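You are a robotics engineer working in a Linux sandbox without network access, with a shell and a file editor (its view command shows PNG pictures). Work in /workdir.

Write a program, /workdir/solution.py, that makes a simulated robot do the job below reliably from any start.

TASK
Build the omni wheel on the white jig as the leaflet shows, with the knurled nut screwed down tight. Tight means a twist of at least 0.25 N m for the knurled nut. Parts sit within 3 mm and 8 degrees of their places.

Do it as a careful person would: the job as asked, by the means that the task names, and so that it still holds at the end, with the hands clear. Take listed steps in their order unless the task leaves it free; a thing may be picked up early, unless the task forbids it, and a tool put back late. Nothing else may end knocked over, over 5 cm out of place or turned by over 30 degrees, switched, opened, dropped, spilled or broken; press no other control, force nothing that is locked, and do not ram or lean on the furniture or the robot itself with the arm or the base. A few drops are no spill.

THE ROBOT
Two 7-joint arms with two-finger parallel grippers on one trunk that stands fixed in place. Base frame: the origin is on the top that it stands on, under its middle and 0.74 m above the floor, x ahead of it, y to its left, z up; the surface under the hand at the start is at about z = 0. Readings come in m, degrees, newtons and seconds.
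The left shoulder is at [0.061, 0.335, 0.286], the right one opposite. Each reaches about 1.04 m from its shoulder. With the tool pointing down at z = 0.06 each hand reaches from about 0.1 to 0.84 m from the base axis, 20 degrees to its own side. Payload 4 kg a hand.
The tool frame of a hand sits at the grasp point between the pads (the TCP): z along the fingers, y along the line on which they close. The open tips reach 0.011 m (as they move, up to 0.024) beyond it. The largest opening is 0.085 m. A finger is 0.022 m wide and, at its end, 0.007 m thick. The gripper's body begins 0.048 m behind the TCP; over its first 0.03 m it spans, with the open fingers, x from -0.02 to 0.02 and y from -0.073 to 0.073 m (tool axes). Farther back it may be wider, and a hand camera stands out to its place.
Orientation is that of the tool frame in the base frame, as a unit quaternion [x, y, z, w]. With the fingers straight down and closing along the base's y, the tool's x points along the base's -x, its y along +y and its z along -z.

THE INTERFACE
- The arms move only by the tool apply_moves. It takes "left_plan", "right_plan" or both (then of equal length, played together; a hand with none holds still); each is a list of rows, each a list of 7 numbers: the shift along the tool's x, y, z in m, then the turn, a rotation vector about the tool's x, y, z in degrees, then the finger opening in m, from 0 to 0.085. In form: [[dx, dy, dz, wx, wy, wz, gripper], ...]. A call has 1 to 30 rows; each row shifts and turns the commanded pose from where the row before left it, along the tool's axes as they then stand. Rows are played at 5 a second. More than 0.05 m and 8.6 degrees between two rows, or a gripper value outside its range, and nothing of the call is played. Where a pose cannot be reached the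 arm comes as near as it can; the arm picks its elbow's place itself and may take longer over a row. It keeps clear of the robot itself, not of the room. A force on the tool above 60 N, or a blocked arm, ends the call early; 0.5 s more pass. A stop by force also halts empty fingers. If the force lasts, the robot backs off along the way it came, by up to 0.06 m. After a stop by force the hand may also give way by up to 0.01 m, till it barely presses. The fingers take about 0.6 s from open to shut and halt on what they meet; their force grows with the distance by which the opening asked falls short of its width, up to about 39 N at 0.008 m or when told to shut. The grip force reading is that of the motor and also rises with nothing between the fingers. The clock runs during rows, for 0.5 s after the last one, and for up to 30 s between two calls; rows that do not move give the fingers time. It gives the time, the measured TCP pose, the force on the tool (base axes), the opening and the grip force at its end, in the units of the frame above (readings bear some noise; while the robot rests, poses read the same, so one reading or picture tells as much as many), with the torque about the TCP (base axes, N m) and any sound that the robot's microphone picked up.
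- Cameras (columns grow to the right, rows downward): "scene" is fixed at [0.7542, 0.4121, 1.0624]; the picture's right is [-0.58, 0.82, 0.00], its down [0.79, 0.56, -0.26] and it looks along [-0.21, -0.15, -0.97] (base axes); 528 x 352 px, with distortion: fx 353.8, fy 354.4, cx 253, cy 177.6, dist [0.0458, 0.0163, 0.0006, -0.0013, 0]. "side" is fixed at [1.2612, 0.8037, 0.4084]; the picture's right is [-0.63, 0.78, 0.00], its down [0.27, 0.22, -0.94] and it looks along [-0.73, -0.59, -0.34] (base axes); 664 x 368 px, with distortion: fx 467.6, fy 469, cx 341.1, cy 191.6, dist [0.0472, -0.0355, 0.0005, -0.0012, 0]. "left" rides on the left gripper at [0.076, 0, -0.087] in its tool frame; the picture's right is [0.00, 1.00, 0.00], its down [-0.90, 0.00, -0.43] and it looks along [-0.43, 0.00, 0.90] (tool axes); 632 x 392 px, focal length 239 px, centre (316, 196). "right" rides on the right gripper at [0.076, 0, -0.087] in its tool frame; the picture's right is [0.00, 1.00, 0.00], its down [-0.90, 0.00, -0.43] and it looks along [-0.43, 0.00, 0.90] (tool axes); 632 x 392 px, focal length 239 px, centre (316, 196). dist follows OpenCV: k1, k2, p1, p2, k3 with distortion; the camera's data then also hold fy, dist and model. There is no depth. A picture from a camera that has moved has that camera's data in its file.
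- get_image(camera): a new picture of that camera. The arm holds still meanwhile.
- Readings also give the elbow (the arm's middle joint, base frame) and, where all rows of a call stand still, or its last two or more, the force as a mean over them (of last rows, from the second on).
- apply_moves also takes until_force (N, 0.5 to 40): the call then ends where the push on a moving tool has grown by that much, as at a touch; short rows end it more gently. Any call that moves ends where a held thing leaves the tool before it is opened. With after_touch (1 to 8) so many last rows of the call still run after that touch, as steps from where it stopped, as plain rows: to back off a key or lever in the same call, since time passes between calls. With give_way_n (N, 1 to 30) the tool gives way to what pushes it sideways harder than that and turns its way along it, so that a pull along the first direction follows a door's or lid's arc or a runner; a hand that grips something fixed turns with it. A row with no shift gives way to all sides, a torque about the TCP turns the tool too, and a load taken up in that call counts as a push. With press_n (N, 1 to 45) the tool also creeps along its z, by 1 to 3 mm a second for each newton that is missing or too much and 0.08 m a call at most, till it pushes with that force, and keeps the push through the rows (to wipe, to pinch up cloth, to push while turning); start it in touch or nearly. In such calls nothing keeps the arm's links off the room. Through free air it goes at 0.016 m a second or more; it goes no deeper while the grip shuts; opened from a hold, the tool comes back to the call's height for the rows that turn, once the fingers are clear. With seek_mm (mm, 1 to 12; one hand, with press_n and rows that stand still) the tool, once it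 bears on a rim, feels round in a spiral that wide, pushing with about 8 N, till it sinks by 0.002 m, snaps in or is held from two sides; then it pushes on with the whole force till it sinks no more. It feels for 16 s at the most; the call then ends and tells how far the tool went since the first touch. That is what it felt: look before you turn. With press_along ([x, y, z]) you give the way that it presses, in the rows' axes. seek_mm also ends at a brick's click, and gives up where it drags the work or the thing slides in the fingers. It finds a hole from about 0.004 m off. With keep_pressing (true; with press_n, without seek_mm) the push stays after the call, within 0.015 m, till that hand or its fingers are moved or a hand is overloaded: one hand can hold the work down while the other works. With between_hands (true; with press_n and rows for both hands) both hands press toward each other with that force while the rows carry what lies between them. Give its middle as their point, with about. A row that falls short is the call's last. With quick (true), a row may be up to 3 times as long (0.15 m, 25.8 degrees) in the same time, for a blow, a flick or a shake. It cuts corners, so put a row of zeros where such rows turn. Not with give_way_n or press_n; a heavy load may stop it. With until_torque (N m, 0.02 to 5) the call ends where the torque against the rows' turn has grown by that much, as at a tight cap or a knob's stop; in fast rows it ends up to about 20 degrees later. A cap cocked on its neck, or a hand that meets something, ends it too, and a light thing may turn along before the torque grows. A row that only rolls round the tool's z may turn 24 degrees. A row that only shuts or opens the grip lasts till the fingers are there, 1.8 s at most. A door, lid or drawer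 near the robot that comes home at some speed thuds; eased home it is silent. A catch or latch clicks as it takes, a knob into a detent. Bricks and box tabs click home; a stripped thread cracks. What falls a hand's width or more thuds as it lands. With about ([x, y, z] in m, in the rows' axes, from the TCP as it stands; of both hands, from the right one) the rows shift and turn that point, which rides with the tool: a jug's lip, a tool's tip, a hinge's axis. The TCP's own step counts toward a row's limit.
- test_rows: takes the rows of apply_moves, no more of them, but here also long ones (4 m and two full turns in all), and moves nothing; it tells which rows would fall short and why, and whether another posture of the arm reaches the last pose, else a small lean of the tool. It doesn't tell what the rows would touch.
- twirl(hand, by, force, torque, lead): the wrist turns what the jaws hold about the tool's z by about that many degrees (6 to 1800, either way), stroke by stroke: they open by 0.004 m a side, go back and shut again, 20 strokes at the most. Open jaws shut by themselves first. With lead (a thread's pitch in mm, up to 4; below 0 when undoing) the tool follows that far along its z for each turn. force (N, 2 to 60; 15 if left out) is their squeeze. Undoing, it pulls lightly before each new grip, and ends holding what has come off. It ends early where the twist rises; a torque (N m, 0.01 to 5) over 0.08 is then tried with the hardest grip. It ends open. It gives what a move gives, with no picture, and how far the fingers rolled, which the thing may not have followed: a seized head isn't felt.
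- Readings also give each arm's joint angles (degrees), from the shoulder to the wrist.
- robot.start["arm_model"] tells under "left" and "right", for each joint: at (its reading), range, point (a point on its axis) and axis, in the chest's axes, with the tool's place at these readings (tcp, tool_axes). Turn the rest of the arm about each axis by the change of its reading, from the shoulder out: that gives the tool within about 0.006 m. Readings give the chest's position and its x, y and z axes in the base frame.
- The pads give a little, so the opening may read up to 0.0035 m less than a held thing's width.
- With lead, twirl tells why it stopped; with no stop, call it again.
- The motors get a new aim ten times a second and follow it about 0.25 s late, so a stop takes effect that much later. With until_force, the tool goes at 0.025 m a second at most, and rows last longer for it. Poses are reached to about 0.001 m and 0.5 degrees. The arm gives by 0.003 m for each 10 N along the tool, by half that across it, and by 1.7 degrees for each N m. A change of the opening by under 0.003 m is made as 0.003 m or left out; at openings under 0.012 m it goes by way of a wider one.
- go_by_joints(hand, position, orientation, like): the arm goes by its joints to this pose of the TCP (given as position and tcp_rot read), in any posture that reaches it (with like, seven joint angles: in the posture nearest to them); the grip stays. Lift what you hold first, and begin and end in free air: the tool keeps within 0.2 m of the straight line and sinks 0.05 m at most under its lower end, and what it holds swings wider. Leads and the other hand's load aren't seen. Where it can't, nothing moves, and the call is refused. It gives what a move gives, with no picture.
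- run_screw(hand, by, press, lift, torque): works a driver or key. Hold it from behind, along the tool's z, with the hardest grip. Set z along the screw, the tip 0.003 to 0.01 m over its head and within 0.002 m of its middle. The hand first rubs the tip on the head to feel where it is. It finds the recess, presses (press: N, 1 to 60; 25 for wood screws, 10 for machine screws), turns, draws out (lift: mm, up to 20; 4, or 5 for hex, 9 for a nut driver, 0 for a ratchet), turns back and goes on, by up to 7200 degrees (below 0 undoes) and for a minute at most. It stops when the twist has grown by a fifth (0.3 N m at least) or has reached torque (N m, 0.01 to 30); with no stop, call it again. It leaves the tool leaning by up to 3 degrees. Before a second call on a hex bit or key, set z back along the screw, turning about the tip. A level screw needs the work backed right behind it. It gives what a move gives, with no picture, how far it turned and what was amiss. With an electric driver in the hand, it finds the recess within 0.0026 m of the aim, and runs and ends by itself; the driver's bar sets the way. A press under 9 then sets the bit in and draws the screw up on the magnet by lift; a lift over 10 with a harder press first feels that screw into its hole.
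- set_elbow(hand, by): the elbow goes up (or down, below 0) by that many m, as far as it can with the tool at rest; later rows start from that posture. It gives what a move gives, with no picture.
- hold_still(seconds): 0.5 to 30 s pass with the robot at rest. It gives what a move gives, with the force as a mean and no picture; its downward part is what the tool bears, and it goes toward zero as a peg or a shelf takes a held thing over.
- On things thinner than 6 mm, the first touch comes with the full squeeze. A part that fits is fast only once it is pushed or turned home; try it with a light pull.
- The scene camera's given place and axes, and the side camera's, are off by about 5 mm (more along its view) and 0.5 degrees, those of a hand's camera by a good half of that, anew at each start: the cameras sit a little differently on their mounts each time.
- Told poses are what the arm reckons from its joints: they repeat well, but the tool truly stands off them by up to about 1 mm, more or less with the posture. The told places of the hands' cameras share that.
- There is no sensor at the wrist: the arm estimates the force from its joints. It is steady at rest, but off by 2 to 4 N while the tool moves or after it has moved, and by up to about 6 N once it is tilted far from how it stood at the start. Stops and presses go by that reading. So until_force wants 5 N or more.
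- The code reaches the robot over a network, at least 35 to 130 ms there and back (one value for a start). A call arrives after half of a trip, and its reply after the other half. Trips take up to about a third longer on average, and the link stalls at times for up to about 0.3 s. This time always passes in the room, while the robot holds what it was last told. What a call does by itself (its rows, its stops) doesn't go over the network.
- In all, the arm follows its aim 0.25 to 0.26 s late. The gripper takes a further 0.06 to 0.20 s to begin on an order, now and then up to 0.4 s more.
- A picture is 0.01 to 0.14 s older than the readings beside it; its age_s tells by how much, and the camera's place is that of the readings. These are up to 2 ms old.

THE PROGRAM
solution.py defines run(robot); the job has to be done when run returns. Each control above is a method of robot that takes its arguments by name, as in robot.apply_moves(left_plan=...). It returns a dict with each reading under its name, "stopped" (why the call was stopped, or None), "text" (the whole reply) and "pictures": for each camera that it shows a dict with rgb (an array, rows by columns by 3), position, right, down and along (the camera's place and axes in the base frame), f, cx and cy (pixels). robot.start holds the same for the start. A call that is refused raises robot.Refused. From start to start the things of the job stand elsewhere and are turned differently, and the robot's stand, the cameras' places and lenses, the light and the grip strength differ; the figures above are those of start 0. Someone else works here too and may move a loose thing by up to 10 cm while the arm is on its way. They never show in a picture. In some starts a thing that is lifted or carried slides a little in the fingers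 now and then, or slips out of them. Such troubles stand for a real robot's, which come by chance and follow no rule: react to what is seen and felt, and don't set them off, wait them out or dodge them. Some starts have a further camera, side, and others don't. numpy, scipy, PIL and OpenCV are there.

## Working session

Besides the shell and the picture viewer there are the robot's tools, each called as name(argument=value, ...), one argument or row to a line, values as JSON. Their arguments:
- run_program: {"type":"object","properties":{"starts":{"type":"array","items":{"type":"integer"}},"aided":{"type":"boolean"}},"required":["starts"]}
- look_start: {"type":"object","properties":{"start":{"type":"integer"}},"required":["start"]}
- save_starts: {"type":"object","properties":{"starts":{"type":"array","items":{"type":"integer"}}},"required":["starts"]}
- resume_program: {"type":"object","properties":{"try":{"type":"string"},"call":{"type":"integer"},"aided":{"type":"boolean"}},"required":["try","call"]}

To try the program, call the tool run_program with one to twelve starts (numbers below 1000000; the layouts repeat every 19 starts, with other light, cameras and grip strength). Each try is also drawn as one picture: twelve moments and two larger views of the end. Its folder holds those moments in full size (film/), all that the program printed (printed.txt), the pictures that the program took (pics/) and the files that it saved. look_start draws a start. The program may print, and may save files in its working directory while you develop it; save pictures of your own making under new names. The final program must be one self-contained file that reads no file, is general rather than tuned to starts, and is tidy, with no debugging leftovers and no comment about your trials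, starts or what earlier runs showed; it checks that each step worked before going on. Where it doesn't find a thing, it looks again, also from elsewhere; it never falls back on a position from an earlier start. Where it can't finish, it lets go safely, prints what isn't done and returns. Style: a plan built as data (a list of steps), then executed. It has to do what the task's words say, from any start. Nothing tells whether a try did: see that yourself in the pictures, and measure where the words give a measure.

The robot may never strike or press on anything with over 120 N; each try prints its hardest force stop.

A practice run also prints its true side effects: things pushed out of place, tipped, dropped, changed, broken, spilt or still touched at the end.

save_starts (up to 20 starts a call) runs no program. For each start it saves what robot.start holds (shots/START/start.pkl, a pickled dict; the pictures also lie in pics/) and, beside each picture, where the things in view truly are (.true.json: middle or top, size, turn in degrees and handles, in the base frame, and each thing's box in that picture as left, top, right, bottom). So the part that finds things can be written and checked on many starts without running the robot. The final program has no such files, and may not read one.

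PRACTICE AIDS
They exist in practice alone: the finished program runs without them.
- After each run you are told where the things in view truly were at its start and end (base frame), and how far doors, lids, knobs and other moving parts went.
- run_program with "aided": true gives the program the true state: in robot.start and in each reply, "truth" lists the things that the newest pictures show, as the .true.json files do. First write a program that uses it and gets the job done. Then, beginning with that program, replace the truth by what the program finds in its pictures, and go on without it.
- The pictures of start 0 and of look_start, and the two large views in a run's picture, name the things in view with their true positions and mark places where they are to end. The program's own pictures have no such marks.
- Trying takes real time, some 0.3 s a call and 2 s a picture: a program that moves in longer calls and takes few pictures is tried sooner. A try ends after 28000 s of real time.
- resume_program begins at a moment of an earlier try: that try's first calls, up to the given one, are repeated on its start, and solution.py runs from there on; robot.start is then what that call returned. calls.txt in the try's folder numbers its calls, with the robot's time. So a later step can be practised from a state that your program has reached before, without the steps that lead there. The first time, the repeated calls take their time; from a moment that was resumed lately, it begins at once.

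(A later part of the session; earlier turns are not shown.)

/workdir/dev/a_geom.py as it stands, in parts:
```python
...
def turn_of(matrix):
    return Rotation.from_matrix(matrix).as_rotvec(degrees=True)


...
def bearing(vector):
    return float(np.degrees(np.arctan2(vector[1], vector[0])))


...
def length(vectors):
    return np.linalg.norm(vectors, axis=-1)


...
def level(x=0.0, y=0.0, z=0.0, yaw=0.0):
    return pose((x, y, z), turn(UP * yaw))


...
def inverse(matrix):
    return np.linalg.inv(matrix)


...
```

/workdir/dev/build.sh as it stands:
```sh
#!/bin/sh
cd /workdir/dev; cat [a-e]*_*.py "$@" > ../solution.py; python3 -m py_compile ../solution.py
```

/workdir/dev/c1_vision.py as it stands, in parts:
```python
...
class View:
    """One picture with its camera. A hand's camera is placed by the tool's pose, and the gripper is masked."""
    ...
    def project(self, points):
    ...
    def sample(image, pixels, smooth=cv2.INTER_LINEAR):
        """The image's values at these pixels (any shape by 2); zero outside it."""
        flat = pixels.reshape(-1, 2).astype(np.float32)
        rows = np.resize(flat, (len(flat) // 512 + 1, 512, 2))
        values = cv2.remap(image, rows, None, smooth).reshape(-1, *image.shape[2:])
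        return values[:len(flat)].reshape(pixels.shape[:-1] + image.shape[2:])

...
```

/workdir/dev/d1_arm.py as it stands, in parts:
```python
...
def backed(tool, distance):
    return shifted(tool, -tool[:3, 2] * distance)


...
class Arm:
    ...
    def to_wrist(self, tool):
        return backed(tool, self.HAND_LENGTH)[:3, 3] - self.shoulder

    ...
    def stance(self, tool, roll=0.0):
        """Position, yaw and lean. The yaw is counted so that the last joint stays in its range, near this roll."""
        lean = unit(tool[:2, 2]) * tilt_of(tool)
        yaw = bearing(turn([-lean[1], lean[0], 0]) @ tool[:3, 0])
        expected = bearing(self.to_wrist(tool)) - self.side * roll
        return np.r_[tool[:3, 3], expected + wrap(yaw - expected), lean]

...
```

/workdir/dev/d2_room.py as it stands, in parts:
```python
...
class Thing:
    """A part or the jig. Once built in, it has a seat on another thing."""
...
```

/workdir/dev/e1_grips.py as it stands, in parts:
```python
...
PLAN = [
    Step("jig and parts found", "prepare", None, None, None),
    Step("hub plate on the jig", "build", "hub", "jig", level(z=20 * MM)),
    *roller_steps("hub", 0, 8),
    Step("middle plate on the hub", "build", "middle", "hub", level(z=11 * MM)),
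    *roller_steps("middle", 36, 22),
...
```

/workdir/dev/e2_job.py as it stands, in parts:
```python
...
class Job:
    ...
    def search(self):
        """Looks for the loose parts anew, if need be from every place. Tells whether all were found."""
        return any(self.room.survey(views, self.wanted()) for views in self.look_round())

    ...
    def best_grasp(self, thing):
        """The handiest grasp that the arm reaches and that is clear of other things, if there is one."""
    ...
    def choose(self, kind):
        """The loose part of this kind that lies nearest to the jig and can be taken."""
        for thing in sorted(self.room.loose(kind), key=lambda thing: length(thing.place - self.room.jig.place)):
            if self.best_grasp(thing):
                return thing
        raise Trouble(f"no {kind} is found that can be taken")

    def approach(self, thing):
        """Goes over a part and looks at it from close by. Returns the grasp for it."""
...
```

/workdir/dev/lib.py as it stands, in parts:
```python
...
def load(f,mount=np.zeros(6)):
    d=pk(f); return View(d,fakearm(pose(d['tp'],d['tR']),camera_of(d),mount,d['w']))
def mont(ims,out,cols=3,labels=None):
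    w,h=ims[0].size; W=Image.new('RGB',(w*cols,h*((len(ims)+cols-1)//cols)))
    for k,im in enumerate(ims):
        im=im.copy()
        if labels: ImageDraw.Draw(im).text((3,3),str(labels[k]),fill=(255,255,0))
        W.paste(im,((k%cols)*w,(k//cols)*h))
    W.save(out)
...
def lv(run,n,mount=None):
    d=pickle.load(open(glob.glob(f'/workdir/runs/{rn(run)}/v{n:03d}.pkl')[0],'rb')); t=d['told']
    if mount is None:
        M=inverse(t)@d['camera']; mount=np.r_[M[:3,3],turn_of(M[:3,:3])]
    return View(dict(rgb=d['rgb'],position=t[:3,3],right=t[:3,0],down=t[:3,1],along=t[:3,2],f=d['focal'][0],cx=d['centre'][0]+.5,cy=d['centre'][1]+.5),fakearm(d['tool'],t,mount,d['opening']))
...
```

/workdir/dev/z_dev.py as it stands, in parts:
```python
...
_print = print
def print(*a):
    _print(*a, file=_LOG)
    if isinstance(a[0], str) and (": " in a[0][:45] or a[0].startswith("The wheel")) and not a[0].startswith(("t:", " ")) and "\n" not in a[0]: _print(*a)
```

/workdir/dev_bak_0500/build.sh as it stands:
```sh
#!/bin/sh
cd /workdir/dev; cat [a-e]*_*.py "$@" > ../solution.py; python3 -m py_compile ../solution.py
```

run_program(
  starts=[311,300,321,324,329,333],
)

```text
start 311: the program ran to its end; ended at 487 s after 359 calls; force stops 0; side effects: none; picture: runs/024_start311/film.png
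truly, at the start (base frame, m): hub plate middle [0.413, -0.312, 0.031], turned -61.0 degrees; middle plate middle [0.416, -0.117, 0.013], turned 86.0 degrees; cover plate middle [0.006, -0.162, 0.004], turned -140.0 degrees; thrust washer middle [0.215, -0.333, 0.004], turned -114.0 degrees; wheel roller middle [0.636, -0.259, 0.018], turned 0.0 degrees; wheel roller middle [0.689, -0.259, 0.018], turned 0.0 degrees; wheel roller middle [0.74, -0.259, 0.018], turned 0.0 degrees; wheel roller middle [0.793, -0.259, 0.018], turned 0.0 degrees; wheel roller middle [0.845, -0.259, 0.018], turned 0.0 degrees; wheel roller middle [0.636, -0.175, 0.018], turned 0.0 degrees; wheel roller middle [0.689, -0.175, 0.018], turned 0.0 degrees; wheel roller middle [0.74, -0.175, 0.018], turned 0.0 degrees; wheel roller middle [0.793, -0.175, 0.018], turned 0.0 degrees; wheel roller middle [0.845, -0.175, 0.018], turned 0.0 degrees; knurled nut middle [0.16, -0.074, 0.007], turned -54.0 degrees; leaflet middle [0.463, 0.094, 0.133], turned -2.0 degrees
truly, at the end (base frame, m): hub plate middle [0.495, -0.2, 0.051], turned -73.0 degrees; middle plate middle [0.495, -0.202, 0.044], turned 71.0 degrees; cover plate middle [0.006, -0.162, 0.004], turned -140.0 degrees; thrust washer middle [0.215, -0.333, 0.004], turned -114.0 degrees; wheel roller middle [0.512, -0.154, 0.028], turned 71.0 degrees; wheel roller middle [0.454, -0.232, 0.028], turned 35.0 degrees; wheel roller middle [0.683, -0.177, 0.017], turned -70.0 degrees; wheel roller middle [0.793, -0.259, 0.018], turned 0.0 degrees; wheel roller middle [0.845, -0.259, 0.018], turned 0.0 degrees; wheel roller middle [0.545, -0.202, 0.028], turned -1.0 degrees; wheel roller middle [0.455, -0.172, 0.028], turned 143.0 degrees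; wheel roller middle [0.51, -0.25, 0.028], turned 107.0 degrees; wheel roller middle [0.793, -0.175, 0.018], turned 0.0 degrees; wheel roller middle [0.845, -0.175, 0.018], turned 0.0 degrees; knurled nut middle [0.16, -0.074, 0.007], turned -54.0 degrees; leaflet middle [0.463, 0.094, 0.133], turned -2.0 degrees
roller 2 in the hub plate: the part slipped out of the fingers
roller 4 in the hub plate: the part slipped out of the fingers
middle plate on the hub: the part slipped out of the fingers
roller 1 in the middle plate: the part slipped out of the fingers
roller 1 in the middle plate: the fingers met something beside the roller
roller 1 in the middle plate: the fingers met something beside the roller
roller 1 in the middle plate: the fingers didn't close on the roller
roller 1 in the middle plate: the fingers met something beside the roller
roller 1 in the middle plate: the part slipped out of the fingers
roller 1 in the middle plate: the part slipped out of the fingers
roller 1 in the middle plate: the part slipped out of the fingers
Not done: roller 1 in the middle plate; roller 2 in the middle plate; roller 3 in the middle plate; roller 4 in the middle plate; roller 5 in the middle plate; cover plate on the middle plate; washer on the stud; nut started on the stud; nut screwed down tight.

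start 300: the program ran to its end; ended at 724 s after 528 calls; force stops 0; side effects: none; picture: runs/024_start300/film.png
truly, at the start (base frame, m): hub plate middle [0.508, 0.32, 0.031], turned -163.0 degrees; middle plate middle [0.762, 0.135, 0.013], turned 177.0 degrees; cover plate middle [0.753, 0.304, 0.004], turned 44.0 degrees; thrust washer middle [0.85, 0.02, 0.004], turned -128.0 degrees; wheel roller middle [0.365, 0.259, 0.018], turned 180.0 degrees; wheel roller middle [0.312, 0.259, 0.018], turned 180.0 degrees; wheel roller middle [0.261, 0.259, 0.018], turned 180.0 degrees; wheel roller middle [0.208, 0.259, 0.018], turned 180.0 degrees; wheel roller middle [0.156, 0.259, 0.018], turned 180.0 degrees; wheel roller middle [0.365, 0.175, 0.018], turned 180.0 degrees; wheel roller middle [0.312, 0.175, 0.018], turned 180.0 degrees; wheel roller middle [0.261, 0.175, 0.018], turned 180.0 degrees; wheel roller middle [0.208, 0.175, 0.018], turned 180.0 degrees; wheel roller middle [0.156, 0.175, 0.018], turned 180.0 degrees; knurled nut middle [0.443, 0.076, 0.007], turned -56.0 degrees; leaflet middle [0.551, -0.147, 0.133], turned -176.0 degrees
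truly, at the end (base frame, m): hub plate middle [0.507, 0.202, 0.051], turned 179.0 degrees; middle plate middle [0.505, 0.202, 0.044], turned 178.0 degrees; cover plate middle [0.753, 0.304, 0.004], turned 44.0 degrees; thrust washer middle [0.85, 0.02, 0.004], turned -128.0 degrees; wheel roller middle [0.491, 0.25, 0.028], turned -73.0 degrees; wheel roller middle [0.489, 0.155, 0.028], turned 71.0 degrees; wheel roller middle [0.523, 0.249, 0.053], turned 70.0 degrees; wheel roller middle [0.463, 0.174, 0.053], turned 34.0 degrees; wheel roller middle [0.156, 0.259, 0.018], turned 180.0 degrees; wheel roller middle [0.547, 0.23, 0.028], turned 35.0 degrees; wheel roller middle [0.455, 0.203, 0.028], turned 179.0 degrees; wheel roller middle [0.545, 0.172, 0.028], turned 143.0 degrees; wheel roller middle [0.465, 0.232, 0.053], turned -38.0 degrees; wheel roller middle [0.207, 0.217, 0.017], turned 108.0 degrees; knurled nut middle [0.443, 0.076, 0.007], turned -56.0 degrees; leaflet middle [0.551, -0.147, 0.133], turned -176.0 degrees
hub plate on the jig: the hub isn't where it was
hub plate on the jig: the part slipped out of the fingers
hub plate on the jig: a move was stopped: stopped in row 2 (left hand): the held thing left the tool; the commanded pose is now the measured one
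roller 1 in the hub plate: the part slipped out of the fingers
roller 3 in the hub plate: the part slipped out of the fingers
roller 4 in the hub plate: the part slipped out of the fingers
roller 5 in the hub plate: the part slipped out of the fingers
middle plate on the hub: the part slipped out of the fingers
roller 1 in the middle plate: the part slipped out of the fingers
roller 3 in the middle plate: the part slipped out of the fingers
roller 4 in the middle plate: the part slipped out of the fingers
roller 4 in the middle plate: the fingers met something beside the roller
roller 4 in the middle plate: the fingers met something beside the roller
roller 4 in the middle plate: the fingers met something beside the roller
roller 4 in the middle plate: the fingers met something beside the roller
roller 4 in the middle plate: the fingers met something beside the roller
roller 4 in the middle plate: the fingers met something beside the roller
roller 4 in the middle plate: the fingers met something beside the roller
Not done: roller 4 in the middle plate; roller 5 in the middle plate; cover plate on the middle plate; washer on the stud; nut started on the stud; nut screwed down tight.

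start 321: the program ran to its end; ended at 1305 s after 631 calls; force stops 0; side effects: none; picture: runs/024_start321/film.png
truly, at the start (base frame, m): hub plate middle [0.51, 0.078, 0.031], turned 167.0 degrees; middle plate middle [0.701, 0.094, 0.013], turned 0.0 degrees; cover plate middle [0.88, 0.328, 0.004], turned 98.0 degrees; thrust washer middle [0.798, 0.213, 0.004], turned 120.0 degrees; wheel roller middle [0.365, 0.259, 0.018], turned 180.0 degrees; wheel roller middle [0.312, 0.259, 0.018], turned 180.0 degrees; wheel roller middle [0.261, 0.259, 0.018], turned 180.0 degrees; wheel roller middle [0.208, 0.259, 0.018], turned 180.0 degrees; wheel roller middle [0.156, 0.259, 0.018], turned 180.0 degrees; wheel roller middle [0.365, 0.175, 0.018], turned 180.0 degrees; wheel roller middle [0.312, 0.175, 0.018], turned 180.0 degrees; wheel roller middle [0.261, 0.175, 0.018], turned 180.0 degrees; wheel roller middle [0.208, 0.175, 0.018], turned 180.0 degrees; wheel roller middle [0.156, 0.175, 0.018], turned 180.0 degrees; knurled nut middle [0.637, 0.199, 0.007], turned -42.0 degrees; leaflet middle [0.478, -0.129, 0.133], turned -177.0 degrees
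truly, at the end (base frame, m): hub plate middle [0.507, 0.202, 0.051], turned -179.0 degrees; middle plate middle [0.505, 0.201, 0.044], turned 37.0 degrees; cover plate middle [0.504, 0.203, 0.06], turned 109.0 degrees; thrust washer middle [0.505, 0.201, 0.068], turned 107.0 degrees; wheel roller middle [0.488, 0.249, 0.028], turned -71.0 degrees; wheel roller middle [0.49, 0.153, 0.028], turned 74.0 degrees; wheel roller middle [0.519, 0.249, 0.053], turned 73.0 degrees; wheel roller middle [0.465, 0.171, 0.053], turned 37.0 degrees; wheel roller middle [0.555, 0.203, 0.053], turned -179.0 degrees; wheel roller middle [0.545, 0.232, 0.028], turned 37.0 degrees; wheel roller middle [0.455, 0.201, 0.028], turned -179.0 degrees; wheel roller middle [0.546, 0.173, 0.028], turned 145.0 degrees; wheel roller middle [0.464, 0.23, 0.053], turned 145.0 degrees; wheel roller middle [0.521, 0.154, 0.053], turned -71.0 degrees; knurled nut middle [0.505, 0.202, 0.079], turned 45.0 degrees; leaflet middle [0.478, -0.129, 0.133], turned -177.0 degrees
hub plate on the jig: the part slipped out of the fingers
roller 1 in the hub plate: the part slipped out of the fingers
roller 3 in the hub plate: the part slipped out of the fingers
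roller 4 in the hub plate: the part slipped out of the fingers
roller 1 in the middle plate: the part slipped out of the fingers
roller 2 in the middle plate: the part slipped out of the fingers
roller 3 in the middle plate: the part slipped out of the fingers
washer on the stud: the part slipped out of the fingers
nut started on the stud: the part slipped out of the fingers
The wheel is built and its nut is tight.

start 324: the program ran to its end; ended at 1088 s after 484 calls; force stops 0; side effects: none; picture: runs/024_start324/film.png
truly, at the start (base frame, m): hub plate middle [0.683, 0.291, 0.031], turned 94.0 degrees; middle plate middle [0.653, 0.121, 0.013], turned 14.0 degrees; cover plate middle [0.862, 0.319, 0.004], turned -27.0 degrees; thrust washer middle [0.789, 0.14, 0.004], turned -34.0 degrees; wheel roller middle [0.365, 0.259, 0.018], turned 180.0 degrees; wheel roller middle [0.312, 0.259, 0.018], turned 180.0 degrees; wheel roller middle [0.261, 0.259, 0.018], turned 180.0 degrees; wheel roller middle [0.208, 0.259, 0.018], turned 180.0 degrees; wheel roller middle [0.156, 0.259, 0.018], turned 180.0 degrees; wheel roller middle [0.365, 0.175, 0.018], turned 180.0 degrees; wheel roller middle [0.312, 0.175, 0.018], turned 180.0 degrees; wheel roller middle [0.261, 0.175, 0.018], turned 180.0 degrees; wheel roller middle [0.208, 0.175, 0.018], turned 180.0 degrees; wheel roller middle [0.156, 0.175, 0.018], turned 180.0 degrees; knurled nut middle [0.912, 0.09, 0.007], turned -108.0 degrees; leaflet middle [0.617, -0.158, 0.133], turned -167.0 degrees
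truly, at the end (base frame, m): hub plate middle [0.506, 0.2, 0.051], turned 106.0 degrees; middle plate middle [0.505, 0.202, 0.044], turned 34.0 degrees; cover plate middle [0.507, 0.201, 0.06], turned -38.0 degrees; thrust washer middle [0.506, 0.202, 0.068], turned -35.0 degrees; wheel roller middle [0.491, 0.25, 0.028], turned -74.0 degrees; wheel roller middle [0.488, 0.155, 0.028], turned -110.0 degrees; wheel roller middle [0.522, 0.249, 0.053], turned -110.0 degrees; wheel roller middle [0.464, 0.173, 0.053], turned 34.0 degrees; wheel roller middle [0.555, 0.2, 0.053], turned 178.0 degrees; wheel roller middle [0.547, 0.23, 0.028], turned -146.0 degrees; wheel roller middle [0.455, 0.204, 0.028], turned 178.0 degrees; wheel roller middle [0.545, 0.171, 0.028], turned 142.0 degrees; wheel roller middle [0.466, 0.232, 0.053], turned -38.0 degrees; wheel roller middle [0.52, 0.154, 0.053], turned -74.0 degrees; knurled nut middle [0.505, 0.202, 0.079], turned 18.0 degrees; leaflet middle [0.617, -0.158, 0.133], turned -167.0 degrees
hub plate on the jig: the part slipped out of the fingers
roller 5 in the hub plate: the part slipped out of the fingers
The wheel is built and its nut is tight.

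start 329: the program ran to its end; ended at 325 s after 232 calls; force stops 0; side effects: none; picture: runs/024_start329/film.png
truly, at the start (base frame, m): hub plate middle [0.491, 0.319, 0.031], turned -151.0 degrees; middle plate middle [0.471, 0.088, 0.013], turned 166.0 degrees; cover plate middle [0.72, 0.247, 0.004], turned -148.0 degrees; thrust washer middle [0.872, 0.147, 0.004], turned 16.0 degrees; wheel roller middle [0.365, 0.259, 0.018], turned 180.0 degrees; wheel roller middle [0.312, 0.259, 0.018], turned 180.0 degrees; wheel roller middle [0.261, 0.259, 0.018], turned 180.0 degrees; wheel roller middle [0.208, 0.259, 0.018], turned 180.0 degrees; wheel roller middle [0.156, 0.259, 0.018], turned 180.0 degrees; wheel roller middle [0.365, 0.175, 0.018], turned 180.0 degrees; wheel roller middle [0.312, 0.175, 0.018], turned 180.0 degrees; wheel roller middle [0.261, 0.175, 0.018], turned 180.0 degrees; wheel roller middle [0.208, 0.175, 0.018], turned 180.0 degrees; wheel roller middle [0.156, 0.175, 0.018], turned 180.0 degrees; knurled nut middle [0.954, 0.076, 0.007], turned -49.0 degrees; leaflet middle [0.557, -0.176, 0.133], turned -178.0 degrees
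truly, at the end (base frame, m): hub plate middle [0.507, 0.202, 0.051], turned 180.0 degrees; middle plate middle [0.476, 0.04, 0.013], turned 162.0 degrees; cover plate middle [0.72, 0.247, 0.004], turned -148.0 degrees; thrust washer middle [0.872, 0.147, 0.004], turned 16.0 degrees; wheel roller middle [0.49, 0.25, 0.028], turned 108.0 degrees; wheel roller middle [0.311, 0.263, 0.017], turned -105.0 degrees; wheel roller middle [0.261, 0.259, 0.018], turned 180.0 degrees; wheel roller middle [0.208, 0.259, 0.018], turned 180.0 degrees; wheel roller middle [0.156, 0.259, 0.018], turned 180.0 degrees; wheel roller middle [0.546, 0.231, 0.028], turned -144.0 degrees; wheel roller middle [0.454, 0.202, 0.028], turned 180.0 degrees; wheel roller middle [0.261, 0.175, 0.018], turned 180.0 degrees; wheel roller middle [0.208, 0.175, 0.018], turned 180.0 degrees; wheel roller middle [0.156, 0.175, 0.018], turned 180.0 degrees; knurled nut middle [0.954, 0.076, 0.007], turned -49.0 degrees; leaflet middle [0.557, -0.176, 0.133], turned -178.0 degrees
roller 2 in the hub plate: the part slipped out of the fingers
roller 4 in the hub plate: the part slipped out of the fingers
roller 4 in the hub plate: the fingers met something beside the roller
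roller 4 in the hub plate: a move was stopped: stopped in row 3 (left hand): the held thing left the tool; the commanded pose is now the measured one
roller 4 in the hub plate: the fingers didn't close on the roller
roller 4 in the hub plate: the roller isn't where it was
roller 4 in the hub plate: the fingers met something beside the roller
roller 4 in the hub plate: the roller isn't where it was
roller 4 in the hub plate: the roller isn't where it was
Not done: roller 4 in the hub plate; roller 5 in the hub plate; middle plate on the hub; roller 1 in the middle plate; roller 2 in the middle plate; roller 3 in the middle plate; roller 4 in the middle plate; roller 5 in the middle plate; cover plate on the middle plate; washer on the stud; nut started on the stud; nut screwed down tight.

start 333: the program ran to its end; ended at 635 s after 463 calls; force stops 0; side effects: none; picture: runs/024_start333/film.png
truly, at the start (base frame, m): hub plate middle [0.648, 0.272, 0.031], turned -3.0 degrees; middle plate middle [0.53, 0.048, 0.013], turned -137.0 degrees; cover plate middle [0.952, 0.303, 0.004], turned -20.0 degrees; thrust washer middle [0.807, 0.0, 0.004], turned 164.0 degrees; wheel roller middle [0.365, 0.259, 0.018], turned 180.0 degrees; wheel roller middle [0.312, 0.259, 0.018], turned 180.0 degrees; wheel roller middle [0.261, 0.259, 0.018], turned 180.0 degrees; wheel roller middle [0.208, 0.259, 0.018], turned 180.0 degrees; wheel roller middle [0.156, 0.259, 0.018], turned 180.0 degrees; wheel roller middle [0.365, 0.175, 0.018], turned 180.0 degrees; wheel roller middle [0.312, 0.175, 0.018], turned 180.0 degrees; wheel roller middle [0.261, 0.175, 0.018], turned 180.0 degrees; wheel roller middle [0.208, 0.175, 0.018], turned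 180.0 degrees; wheel roller middle [0.156, 0.175, 0.018], turned 180.0 degrees; knurled nut middle [0.852, 0.168, 0.007], turned 85.0 degrees; leaflet middle [0.441, -0.175, 0.133], turned 173.0 degrees
truly, at the end (base frame, m): hub plate middle [0.504, 0.203, 0.051], turned -37.0 degrees; middle plate middle [0.505, 0.202, 0.044], turned 179.0 degrees; cover plate middle [0.866, 0.305, 0.004], turned -20.0 degrees; thrust washer middle [0.807, 0.0, 0.004], turned 164.0 degrees; wheel roller middle [0.491, 0.251, 0.028], turned 107.0 degrees; wheel roller middle [0.488, 0.154, 0.028], turned -110.0 degrees; wheel roller middle [0.522, 0.249, 0.053], turned -109.0 degrees; wheel roller middle [0.463, 0.173, 0.053], turned 35.0 degrees; wheel roller middle [0.555, 0.2, 0.053], turned -1.0 degrees; wheel roller middle [0.546, 0.23, 0.028], turned -145.0 degrees; wheel roller middle [0.455, 0.202, 0.028], turned 178.0 degrees; wheel roller middle [0.545, 0.171, 0.028], turned 143.0 degrees; wheel roller middle [0.465, 0.232, 0.053], turned -37.0 degrees; wheel roller middle [0.519, 0.154, 0.053], turned 107.0 degrees; knurled nut middle [0.852, 0.168, 0.007], turned 85.0 degrees; leaflet middle [0.441, -0.175, 0.133], turned 173.0 degrees
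roller 2 in the hub plate: the part slipped out of the fingers
roller 5 in the hub plate: the part slipped out of the fingers
middle plate on the hub: the part slipped out of the fingers
roller 1 in the middle plate: the part slipped out of the fingers
roller 4 in the middle plate: the part slipped out of the fingers
roller 5 in the middle plate: the part slipped out of the fingers
cover plate on the middle plate: the part slipped out of the fingers
cover plate on the middle plate: the hand didn't get where it was sent
cover plate on the middle plate: the hand didn't get where it was sent
cover plate on the middle plate: the hand didn't get where it was sent
cover plate on the middle plate: the hand didn't get where it was sent
cover plate on the middle plate: the hand didn't get where it was sent
cover plate on the middle plate: the hand didn't get where it was sent
cover plate on the middle plate: the hand didn't get where it was sent
Not done: cover plate on the middle plate; washer on the stud; nut started on the stud; nut screwed down tight.
```

```bash
cd /workdir; awk '/STEP cover/,0' runs/024_start333/log.txt | grep -v " id\|leaflet" | cut -c1-200 | head -30; tail -42 runs/024_start333/calls.txt | cut -c1-260 | head -42
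```

```text
STEP cover plate on the middle plate 503.0
  v76 measure cover [950.  304.   -0.3] yaw 52.2 d [-0.3 -0.8 -0.3  0.   0.   0. ] q 0.56 n 673
    down 0.008  err [-0.4  0.6 -0.3] F [-0.4, 0.4, 3.1] w 0.0227 g 0.1 t 509.2 
    down 0.0  err [-0.6  0.6 -0.1] F [-1.7, 0.7, 2.7] w 0.0227 g 0.0 t 510.2 
    gripped cover (30, False) err [ 0.3 -0.2 -0.1] F [-0.9, 1.2, 2.5] w 0.0148 g 25.1 t 511.6 [-167  -78 -140   31  -34   48  -12]
INJECT carry cover at [0.868 0.306 0.039]
    None [0.8303 0.2955 0.0679] 0.0 519.5
cover plate on the middle plate: the part slipped out of the fingers
  snap v77
survey [] [('nut', 851, 169, 0, 0), ('cover', 864, 307, 0, 52), ('washer', 807, 2, 0, 0)]
cover plate on the middle plate: the hand didn't get where it was sent
  snap v81
survey [] [('nut', 851, 168, 0, 0), ('cover', 864, 306, 0, 52), ('washer', 806, 1, 0, 0)]
cover plate on the middle plate: the hand didn't get where it was sent
  snap v85
survey [] [('nut', 851, 169, 0, 0), ('cover', 864, 306, 0, 52), ('washer', 806, 2, 0, 0)]
cover plate on the middle plate: the hand didn't get where it was sent
  snap v89
survey [] [('nut', 851, 169, 0, 0), ('cover', 864, 306, 0, 52), ('washer', 808, 0, 0, 0)]
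cover plate on the middle plate: the hand didn't get where it was sent
  snap v93
survey [] [('nut', 851, 169, 0, 0), ('cover', 865, 306, 0, 52), ('washer', 808, 0, 0, 0)]
cover plate on the middle plate: the hand didn't get where it was sent
  snap v97
survey [] [('nut', 851, 168, 0, 0), ('cover', 865, 306, 0, 52), ('washer', 808, 0, 0, 0)]
cover plate on the middle plate: the hand didn't get where it was sent
  snap v101
survey [] [('nut', 851, 169, 0, 0), ('cover', 864, 306, 0, 52), ('washer', 807, 1, 0, 0)]
cover plate on the middle plate: the hand didn't get where it was sent
Not done: cover plate on the middle plate; washer on the stud; nut started on the stud; nut screwed down tight.
422 575.0 s get_image
423 577.0 s apply_moves
424 577.1 s get_image
425 579.0 s apply_moves
426 579.1 s get_image
427 584.6 s apply_moves
428 584.7 s get_image
429 584.8 s get_image
430 586.0 s apply_moves
431 586.9 s apply_moves
432 590.8 s apply_moves
433 590.9 s get_image
434 592.9 s apply_moves
435 593.0 s get_image
436 594.8 s apply_moves
437 594.9 s get_image
438 600.6 s apply_moves
439 600.7 s get_image
440 600.8 s get_image
441 601.9 s apply_moves
442 602.8 s apply_moves
443 606.7 s apply_moves
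444 606.8 s get_image
445 608.8 s apply_moves
446 609.0 s get_image
447 610.8 s apply_moves
448 610.9 s get_image
449 616.1 s apply_moves
450 616.2 s get_image
451 616.3 s get_image
452 617.3 s apply_moves
453 618.3 s apply_moves
454 622.1 s apply_moves
455 622.2 s get_image
456 624.2 s apply_moves
457 624.3 s get_image
458 626.2 s apply_moves
459 626.3 s get_image
460 632.1 s apply_moves
461 633.0 s apply_moves
462 634.0 s apply_moves
463 634.8 s apply_moves
```

```bash
cd /workdir; f(){ awk "/STEP $2/,0" runs/$1/log.txt | grep -v " id\|leaflet\|^survey\|snap\|down 0.008" | cut -c1-150 | head -${3:-60}; }; f 024_start311 "roller 1 in the middle" 50; echo; f 024_start329 "roller 4 in the hub" 40; echo;  f 024_start300 "roller 4 in the middle" 34
```

```text
STEP roller 1 in the middle plate 307.2
  v48 measure roller [ 739.1 -258.3   18. ] yaw -0.3 d [ 0.2  3.  -0.   0.   0.  -0.8] q 0.62 n 140
    down 0.0  err [-0.1 -0.1  0.8] F [-0.3, -0.3, 0.7] w 0.0304 g 0.0 t 313.2 
    gripped roller (0, True) err [ 0.2 -0.2  0.8] F [1.0, -0.2, 1.5] w 0.0231 g 33.2 t 314.4 [  -4   71  -35   42   34   74 -110]
INJECT carry roller at [ 0.663 -0.226  0.073]
    None [ 0.6649 -0.2247  0.0914] 0.0 321.3
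roller 1 in the middle plate: the part slipped out of the fingers
  v53 measure roller [ 679.9 -173.    17.8] yaw 120.9 d [ 0.3 -1.8 -0.2  0.   0.  -1.3] q 0.63 n 140
    down 0.0  err [0.2 0.2 7.2] F [-4.3, -2.5, 12.1] w 0.0313 g 1.1 t 341.9 
roller 1 in the middle plate: the fingers met something beside the roller
  v58 measure roller [ 679.5 -173.5   18. ] yaw 121.1 d [-0.3 -0.  -0.   0.   0.   2.3] q 0.66 n 120
    down 0.0  err [ 0.8 -0.4  5.9] F [-1.8, -1.0, 7.6] w 0.0568 g 1.7 t 363.2 
roller 1 in the middle plate: the fingers met something beside the roller
  v63 measure roller [ 679.9 -173.    17.8] yaw 120.7 d [ 0.6 -1.8 -0.2  0.   0.   0.6] q 0.65 n 141
    down 0.0  err [ 0.3 -0.   0.3] F [1.1, 0.2, 1.6] w 0.0308 g 0.1 t 385.9 
    gripped roller (0, False) err [1.5 0.6 6.3] F [0.6, -1.0, 8.9] w 0.0 g 22.8 t 387.5 [ -6  71 -58  57  56  76 -11]
roller 1 in the middle plate: the fingers didn't close on the roller
  v68 measure roller [ 681.9 -176.1   18. ] yaw 121.3 d [ 0.9 -1.  -0.   0.   0.  -1.9] q 0.67 n 119
    down 0.0  err [0.4 0.3 5.7] F [-2.7, -0.4, 9.9] w 0.0571 g 2.6 t 409.9 
roller 1 in the middle plate: the fingers met something beside the roller
  v73 measure roller [ 682.2 -176.1   17.9] yaw 121.0 d [-0.4 -1.2 -0.1  0.   0.  -1.3] q 0.67 n 140
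    down 0.0  err [-0.2 -0.4  0.2] F [1.1, -3.0, 2.0] w 0.0304 g 0.0 t 431.5 
    gripped roller (0, False) err [-0.2  0.1  0.6] F [0.3, -1.6, 4.0] w 0.0184 g 33.0 t 432.9 [ -7  72 -60  57  58  77 -11]
    stopped in row 3 (right hand): the held thing left the tool; the commanded pose is now the measured one [ 0.6824 -0.1769  0.0608] 0.0 433.9
roller 1 in the middle plate: the part slipped out of the fingers
  v78 measure roller [ 683.5 -176.4   17.9] yaw 113.1 d [ 0.4 -1.3 -0.1  0.   0.  -2.3] q 0.67 n 140
    down 0.0  err [0.4 0.8 0.7] F [-1.7, -0.5, 0.8] w 0.0299 g 0.0 t 456.0 
    gripped roller (0, False) err [0.8 0.4 2.4] F [0.2, -0.3, 3.1] w 0.016 g 32.8 t 457.6 [ -6  72 -59  56  57  77 -18]
    stopped in row 3 (right hand): the held thing left the tool; the commanded pose is now the measured one [ 0.684  -0.176   0.0611] 0.0 458.4
roller 1 in the middle plate: the part slipped out of the fingers
  v83 measure roller [ 684.2 -177.5   17.9] yaw 113.3 d [ 0.3 -1.6 -0.1  0.   0.   3.2] q 0.64 n 141
    down 0.0  err [ 0.8 -0.1 -0.3] F [1.5, -1.9, 1.3] w 0.0304 g 0.0 t 479.7 
    gripped roller (0, False) err [0.6 0.3 0.9] F [1.9, 1.0, 1.7] w 0.0184 g 33.1 t 481.1 [ -7  72 -60  57  58  77 -18]
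    stopped in row 3 (right hand): the held thing left the tool; the commanded pose is now the measured one [ 0.6845 -0.1784  0.0606] 0.0 482.0
roller 1 in the middle plate: the part slipped out of the fingers
Not done: roller 1 in the middle plate; roller 2 in the middle plate; roller 3 in the middle plate; roller 4 in the middle plate; roller 5 in the midd

STEP roller 4 in the hub plate 176.0
  v29 measure roller [311.3 259.3  17.9] yaw 0.2 d [ 0.1 -1.1 -0.1  0.   0.   1.7] q 0.71 n 141
    down 0.0  err [-0.3  0.4 -0.1] F [1.0, 0.0, 2.3] w 0.0287 g 0.1 t 181.4 
    gripped roller (0, True) err [-0.3  0.4 -0.2] F [1.0, 0.0, 2.3] w 0.0231 g 42.1 t 182.6 [-12  35 -37 140  62  23  10]
INJECT carry roller at [0.347 0.237 0.061]
    None [0.3462 0.2366 0.0786] 0.0 189.3
roller 4 in the hub plate: the part slipped out of the fingers
  v34 measure roller [309.5 259.6  17.8] yaw 68.4 d [ 0.3 -1.1 -0.2  0.   0.  -0.7] q 0.60 n 141
    down 0.0  err [-0.5 -1.   6.9] F [-2.5, 0.5, 25.7] w 0.0316 g 2.6 t 213.5 
roller 4 in the hub plate: the fingers met something beside the roller
roller 4 in the hub plate: a move was stopped: stopped in row 3 (left hand): the held thing left the tool; the commanded pose is now the measured one
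  v40 measure roller [309.6 259.8  17.8] yaw 68.5 d [ 0.6 -1.1 -0.2  0.   0.  -0.4] q 0.66 n 141
    down 0.0  err [-0.6 -0.2  0. ] F [0.9, -1.4, 2.6] w 0.0304 g 0.1 t 237.2 
    gripped roller (0, False) err [-1.  -0.1  6.7] F [0.8, -1.0, 2.0] w 0.0 g 31.9 t 239.0 [-150  -27 -155  140  -36   19   49]
roller 4 in the hub plate: the fingers didn't close on the roller
  v45 measure roller [311.2 264.7  18. ] yaw 73.6 d [ 2.1 -0.1  0.   0.   0.  -1. ] q 0.62 n 120
      rejected
roller 4 in the hub plate: the roller isn't where it was
  v50 measure roller [310.8 264.6  18.1] yaw 72.9 d [ 1.7  0.1  0.1  0.   0.  -1.7] q 0.62 n 120
    down 0.0  err [-0.7  2.3  4.8] F [-1.0, 3.1, 16.1] w 0.0576 g 4.9 t 280.4 
roller 4 in the hub plate: the fingers met something beside the roller
  v55 measure roller [311.5 264.2  17.8] yaw 74.8 d [ 1.5 -0.7 -0.2  0.   0.  -0.3] q 0.54 n 140
      rejected
roller 4 in the hub plate: the roller isn't where it was
  v60 measure roller [311.5 263.8  17.8] yaw 76.0 d [ 0.7 -0.9 -0.2  0.   0.   1.1] q 0.57 n 140
      rejected
roller 4 in the hub plate: the roller isn't where it was
Not done: roller 4 in the hub plate; roller 5 in the hub plate; middle plate on the hub; roller 1 in the middle plate; roller 2 in the middle plate; r

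STEP roller 4 in the middle plate 552.4
  v89 measure roller [155.4 175.4  18. ] yaw 1.9 d [ 0.3  1.  -0.   0.   0.  -0. ] q 0.50 n 141
    down 0.0  err [-0.3  0.8 -0.1] F [0.1, -1.6, 1.9] w 0.03 g 0.0 t 558.2 
    gripped roller (18, True) err [ 0.   0.6 -0.1] F [0.4, -1.4, 1.6] w 0.0241 g 33.6 t 559.5 [-125  -34 -149  143  -49   34  109]
INJECT carry roller at [0.278 0.168 0.08 ]
    None [0.2812 0.1657 0.0986] 0.0 568.8
roller 4 in the middle plate: the part slipped out of the fingers
  v94 measure roller [207.4 218.   17.9] yaw 113.0 d [-0.   0.1 -0.1  0.   0.   2.1] q 0.50 n 141
    down 0.0  err [ 3.1 -5.3  7.5] F [-0.1, -12.9, 23.7] w 0.0327 g 6.3 t 589.6 
roller 4 in the middle plate: the fingers met something beside the roller
  v99 measure roller [207.1 216.4  18. ] yaw 109.7 d [-0.9  0.1 -0.   0.   0.  -1.9] q 0.47 n 119
    down 0.0  err [-0.8 -1.4  4.6] F [-2.2, -5.3, 14.6] w 0.0581 g 5.0 t 610.9 
roller 4 in the middle plate: the fingers met something beside the roller
  v104 measure roller [207.9 217.9  18. ] yaw 112.6 d [ 0.3  1.3 -0.   0.   0.   4.3] q 0.50 n 140
    down 0.0  err [ 2.2 -5.5  6.6] F [2.3, -11.8, 22.9] w 0.0337 g 6.9 t 633.3 
roller 4 in the middle plate: the fingers met something beside the roller
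  v109 measure roller [206.5 217.   18. ] yaw 108.4 d [-0.4  2.3  0.   0.   0.  -1.5] q 0.48 n 118
    down 0.0  err [-0.3 -2.   4.6] F [-2.2, -5.7, 13.7] w 0.0581 g 5.0 t 654.7 
roller 4 in the middle plate: the fingers met something beside the roller
  v114 measure roller [206.5 217.4  15.5] yaw 108.1 d [ 0.2  1.  -2.5  0.   0.  -3.7] q 0.52 n 136
      ODD tilt 0
roller 4 in the middle plate: the fingers met something beside the roller
  v119 measure roller [207.3 217.   18. ] yaw 109.4 d [-0.8  0.5  0.   0.   0.  -2.2] q 0.46 n 119
    down 0.0  err [-0.  -1.5  4.5] F [-1.5, -3.8, 13.5] w 0.0587 g 4.2 t 697.6 
roller 4 in the middle plate: the fingers met something beside the roller
  v124 measure roller [207.9 217.4  17.8] yaw 108.0 d [ 0.1 -0.7 -0.2  0.   0.  -2.9] q 0.51 n 138
    down 0.0  err [ 2.3 -5.6  6.9] F [-1.1, -11.9, 19.6] w 0.0333 g 5.7 t 719.6 
roller 4 in the middle plate: the fingers met something beside the roller
Not done: roller 4 in the middle plate; roller 5 in the middle plate; cover plate on the middle plate; washer on the stud; nut started on the stud; nu
```

```bash
cd /workdir; cat > dev/t38.py <<'E'
import sys; sys.path.insert(0,'dev')
from lib import *
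d=pickle.load(open(glob.glob('shots/0/start.pkl')[0],'rb')); print([(j['range']) for j in d['arm_model']['left']['joints']] if 'joints' in d['arm_model']['left'] else d['arm_model']['left'])
ims=[]
for run,n in (('024_start300',94),('024_start300',99),('024_start329',34),('024_start329',60)):
    v=lv(run,n); print(v.eye.round(3))
    x,y=np.meshgrid(np.arange(0.11,0.41,0.0005),np.arange(0.305,0.13,-0.0005))
    im=View.sample(255*(v.rgb/255)**.8,v.project(np.stack([x,y,0*x+0.020],-1))).clip(0,255).astype(np.uint8).copy()
    for yy in (0.259,0.175):
        for o in (-24,-18,18,24):
            r=int((0.305-yy-o/1000)/0.0005); im[r,::6]=(255,0,255)
    ims.append(Image.fromarray(im))
mont(ims,'t.png',2)
E
python3 dev/t38.py
```

```text
{'at': [13.0, 13.62, 30.3, 91.71, -6.97, 76.46, -161.8], 'range': [[-175.0, 175.0], [-126.0, 126.0], [-175.0, 175.0], [2.0, 145.0], [-175.0, 175.0], [-117.0, 117.0], [-175.0, 175.0]], 'point': [[0.06, 0.33, -0.1283], [0.0612, 0.3352, 0.0], [0.1109, 0.3303, 0.2045], [0.161, 0.3131, 0.4082], [0.3553, 0.3705, 0.359], [0.4533, 0.4025, 0.3344], [0.4536, 0.4026, 0.167]], 'axis': [[0.0, 0.0, -1.0], [0.2249, 0.9744, 0.0], [0.2294, -0.053, 0.9719], [-0.2836, 0.9515, 0.1188], [0.9238, 0.3044, -0.2323], [-0.3127, 0.9498, 0.0008], [0.0016, 0.0014, -1.0]], 'slides': [False, False, False, False, False, False, False], 'tcp': [0.4538, 0.4028, 0.0249], 'tool_axes': [[-1.0, -0.0005, -0.0016], [-0.0005, 1.0, 0.0014], [0.0016, 0.0014, -1.0]]}
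[0.289 0.215 0.175]
[0.246 0.12  0.156]
[0.378 0.229 0.187]
[0.415 0.36  0.143]
```

View /workdir/t.png

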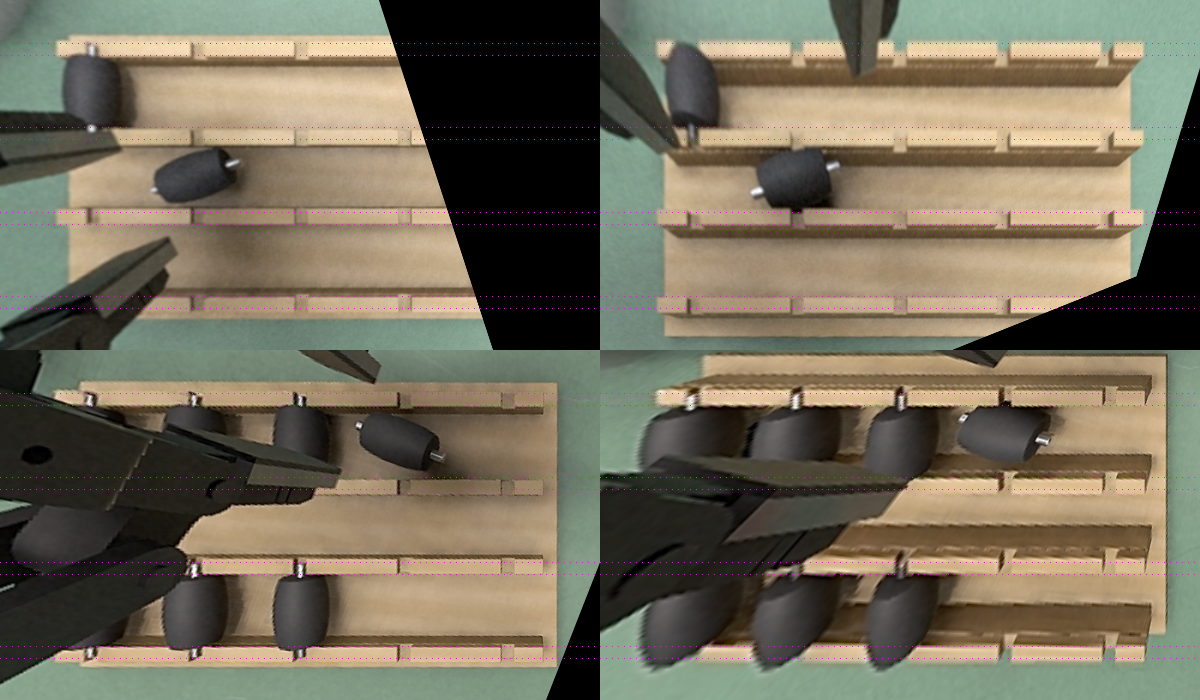

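```bash
cd /workdir/dev; grep "^mount" ../runs/024_start333/log.txt; cat > z_probe.py <<'E'

def run(robot):
    job = Job(robot); job.arm = arm = job.arms[0] if job.arms[0].hand == "left" else job.arms[1]
    job.room.things = [Thing("jig", level(0.505, 0.202, 0, 0))]
    job.to_do = PLAN[-4:]
    job.search(); thing = job.choose("cover"); g = job.best_grasp(thing)
    _print("joints", arm.reply["left_joint angles"], "grasp", arm.stance(g.tool).round(3), g.width, length(arm.to_wrist(backed(g.tool, .06))), bearing(arm.to_wrist(g.tool)))
    try: job.approach(thing)
    except Trouble as t: _print(t)
    _print(arm.reply["text"][:900]); _print(arm.stance(arm.tool).round(3))
    step = inverse(arm.tool) @ backed(g.tool, 0.06)
    _print(robot.test_rows(left_plan=[[*step[:3, 3], *turn_of(step[:3, :3]), 0.03]])["text"][:700])
E
sh build.sh z_dev.py z_probe.py
```

```text
mount [ 0.07  1.11  7.27 -0.22  0.13 -0.18] [505.2  201.85   0.  ] 36.0281077101275
```

resume_program(
  try="024_start333",
  call=453,
)

```text
start 333: the program crashed; ended at 618 s after 0 calls; force stops 0; side effects: none; picture: runs/025_start333/film.png
truly, at the start (base frame, m): hub plate middle [0.648, 0.272, 0.031], turned -3.0 degrees; middle plate middle [0.53, 0.048, 0.013], turned -137.0 degrees; cover plate middle [0.952, 0.303, 0.004], turned -20.0 degrees; thrust washer middle [0.807, 0.0, 0.004], turned 164.0 degrees; wheel roller middle [0.365, 0.259, 0.018], turned 180.0 degrees; wheel roller middle [0.312, 0.259, 0.018], turned 180.0 degrees; wheel roller middle [0.261, 0.259, 0.018], turned 180.0 degrees; wheel roller middle [0.208, 0.259, 0.018], turned 180.0 degrees; wheel roller middle [0.156, 0.259, 0.018], turned 180.0 degrees; wheel roller middle [0.365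, 0.175, 0.018], turned 180.0 degrees; wheel roller middle [0.312, 0.175, 0.018], turned 180.0 degrees; wheel roller middle [0.261, 0.175, 0.018], turned 180.0 degrees; wheel roller middle [0.208, 0.175, 0.018], turned 180.0 degrees; wheel roller middle [0.156, 0.175, 0.018], turned 180.0 degrees; knurled nut middle [0.852, 0.168, 0.007], turned 85.0 degrees; leaflet middle [0.441, -0.175, 0.133], turned 173.0 degrees
truly, at the end (base frame, m): hub plate middle [0.504, 0.203, 0.051], turned -37.0 degrees; middle plate middle [0.505, 0.202, 0.044], turned 179.0 degrees; cover plate middle [0.866, 0.305, 0.004], turned -20.0 degrees; thrust washer middle [0.807, 0.0, 0.004], turned 164.0 degrees; wheel roller middle [0.491, 0.251, 0.028], turned 107.0 degrees; wheel roller middle [0.488, 0.154, 0.028], turned -110.0 degrees; wheel roller middle [0.522, 0.249, 0.053], turned -109.0 degrees; wheel roller middle [0.463, 0.173, 0.053], turned 35.0 degrees; wheel roller middle [0.555, 0.2, 0.053], turned -1.0 degrees; wheel roller middle [0.546, 0.23, 0.028], turned -145.0 degrees; wheel roller middle [0.455, 0.202, 0.028], turned 178.0 degrees; wheel roller middle [0.545, 0.171, 0.028], turned 143.0 degrees; wheel roller middle [0.465, 0.232, 0.053], turned -37.0 degrees; wheel roller middle [0.519, 0.154, 0.053], turned 107.0 degrees; knurled nut middle [0.852, 0.168, 0.007], turned 85.0 degrees; leaflet middle [0.441, -0.175, 0.133], turned 173.0 degrees
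Traceback (most recent call last):
  File "solution.py", line 1429, in run
    job = Job(robot); job.arm = arm = job.arms[0] if job.arms[0].hand == "left" else job.arms[1]
  File "solution.py", line 987, in __init__
    self.arms, pictures = [Arm(robot, "left"), Arm(robot, "right")], robot.start["pictures"]
                           ~~~^^^^^^^^^^^^^^^
  File "solution.py", line 600, in __init__
    self.camera, self.mount = inverse(self.tool) @ camera_of(robot.start["pictures"][hand]), np.zeros(6)
                                                             ~~~~~~~~~~~~~~~~~~~~~~~^^^^^^
KeyError: 'left'
```

```bash
cd /workdir/dev; sed -i 's/^def run(robot):/def run(robot):\n    robot.start["pictures"] = {c: robot.get_image(camera=c)["pictures"][c] for c in ("left", "right", "scene")}/' z_probe.py; sh build.sh z_dev.py z_probe.py
```

```text
(no output)
```

resume_program(
  try="024_start333",
  call=453,
)

```text
start 333: the program ran to its end; ended at 633 s after 11 calls; force stops 0; side effects: none; picture: runs/026_start333/film.png
truly, at the start (base frame, m): hub plate middle [0.648, 0.272, 0.031], turned -3.0 degrees; middle plate middle [0.53, 0.048, 0.013], turned -137.0 degrees; cover plate middle [0.952, 0.303, 0.004], turned -20.0 degrees; thrust washer middle [0.807, 0.0, 0.004], turned 164.0 degrees; wheel roller middle [0.365, 0.259, 0.018], turned 180.0 degrees; wheel roller middle [0.312, 0.259, 0.018], turned 180.0 degrees; wheel roller middle [0.261, 0.259, 0.018], turned 180.0 degrees; wheel roller middle [0.208, 0.259, 0.018], turned 180.0 degrees; wheel roller middle [0.156, 0.259, 0.018], turned 180.0 degrees; wheel roller middle [0.365, 0.175, 0.018], turned 180.0 degrees; wheel roller middle [0.312, 0.175, 0.018], turned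 180.0 degrees; wheel roller middle [0.261, 0.175, 0.018], turned 180.0 degrees; wheel roller middle [0.208, 0.175, 0.018], turned 180.0 degrees; wheel roller middle [0.156, 0.175, 0.018], turned 180.0 degrees; knurled nut middle [0.852, 0.168, 0.007], turned 85.0 degrees; leaflet middle [0.441, -0.175, 0.133], turned 173.0 degrees
truly, at the end (base frame, m): hub plate middle [0.504, 0.203, 0.051], turned -37.0 degrees; middle plate middle [0.505, 0.202, 0.044], turned 179.0 degrees; cover plate middle [0.866, 0.305, 0.004], turned -20.0 degrees; thrust washer middle [0.807, 0.0, 0.004], turned 164.0 degrees; wheel roller middle [0.491, 0.251, 0.028], turned 107.0 degrees; wheel roller middle [0.488, 0.154, 0.028], turned -110.0 degrees; wheel roller middle [0.522, 0.249, 0.053], turned -109.0 degrees; wheel roller middle [0.463, 0.173, 0.053], turned 35.0 degrees; wheel roller middle [0.555, 0.2, 0.053], turned -1.0 degrees; wheel roller middle [0.546, 0.23, 0.028], turned -145.0 degrees; wheel roller middle [0.455, 0.202, 0.028], turned 178.0 degrees; wheel roller middle [0.545, 0.171, 0.028], turned 143.0 degrees; wheel roller middle [0.465, 0.232, 0.053], turned -37.0 degrees; wheel roller middle [0.519, 0.154, 0.053], turned 107.0 degrees; knurled nut middle [0.852, 0.168, 0.007], turned 85.0 degrees; leaflet middle [0.441, -0.175, 0.133], turned 173.0 degrees
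joints [-153.0, -56.9, -98.4, 37.2, -62.8, 111.3, -76.8] grasp [  0.844   0.343   0.028 123.801  16.689 -24.929] 0.013800000000000002 0.7019922118427447 11.055626792321743
the hand didn't get where it was sent
t: 632.5
left_position: [0.8064, 0.35, 0.1082]
left_tcp_rot: [0.489, 0.842, -0.098, 0.203]
left_force: [0.2, 0.9, 2.0]
left_wrist_torque: [0.06, 0.1, 0.0]
left_grip_width: 0.0224
left_grip_force: 0.1
left_joint angles: [-175.3, -81.3, -86.6, 39.3, -113.5, 98.4, -88.7]
left_elbow: [0.4749, 0.2839, 0.3429]
left hand out of reach, approached as far as the arm can: row 8 (row 8: joint 1 at its end (1 is at the shoulder); short by 0.039 m and 5.0 degrees)
right_position: [0.376, -0.1703, 0.4497]
right_tcp_rot: [0.0, 1.0, 0.0, 0.001]
right_force: [-0.1, 2.4, -0.8]
right_wrist_torque: [-0.25, 0.01, -0.05]
right_grip_width: 0.0851
right_grip_force: 0.1
right_joint angles: [29.5, 5.9, 3.4, 74.0, -0.4, 100.0, 153.8]
right_elbow: [0.101, -0.3129, 0.7038]
left joints allow a turn about the tool's z of: [260.0, -80.0]
chest position: [-0.0001, -0.0001, 0.2857]
chest axes: [[1.0, 0.0, 0.0], [0.0, 1.0,
[  0.806   0.35    0.108 119.707  14.61  -21.591]
left hand would fall short: row 1 (row 1: joint 1 at its end (1 is at the shoulder); short by 0.038 m and 6.0 degrees; another posture of the arm reaches the last pose)
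```

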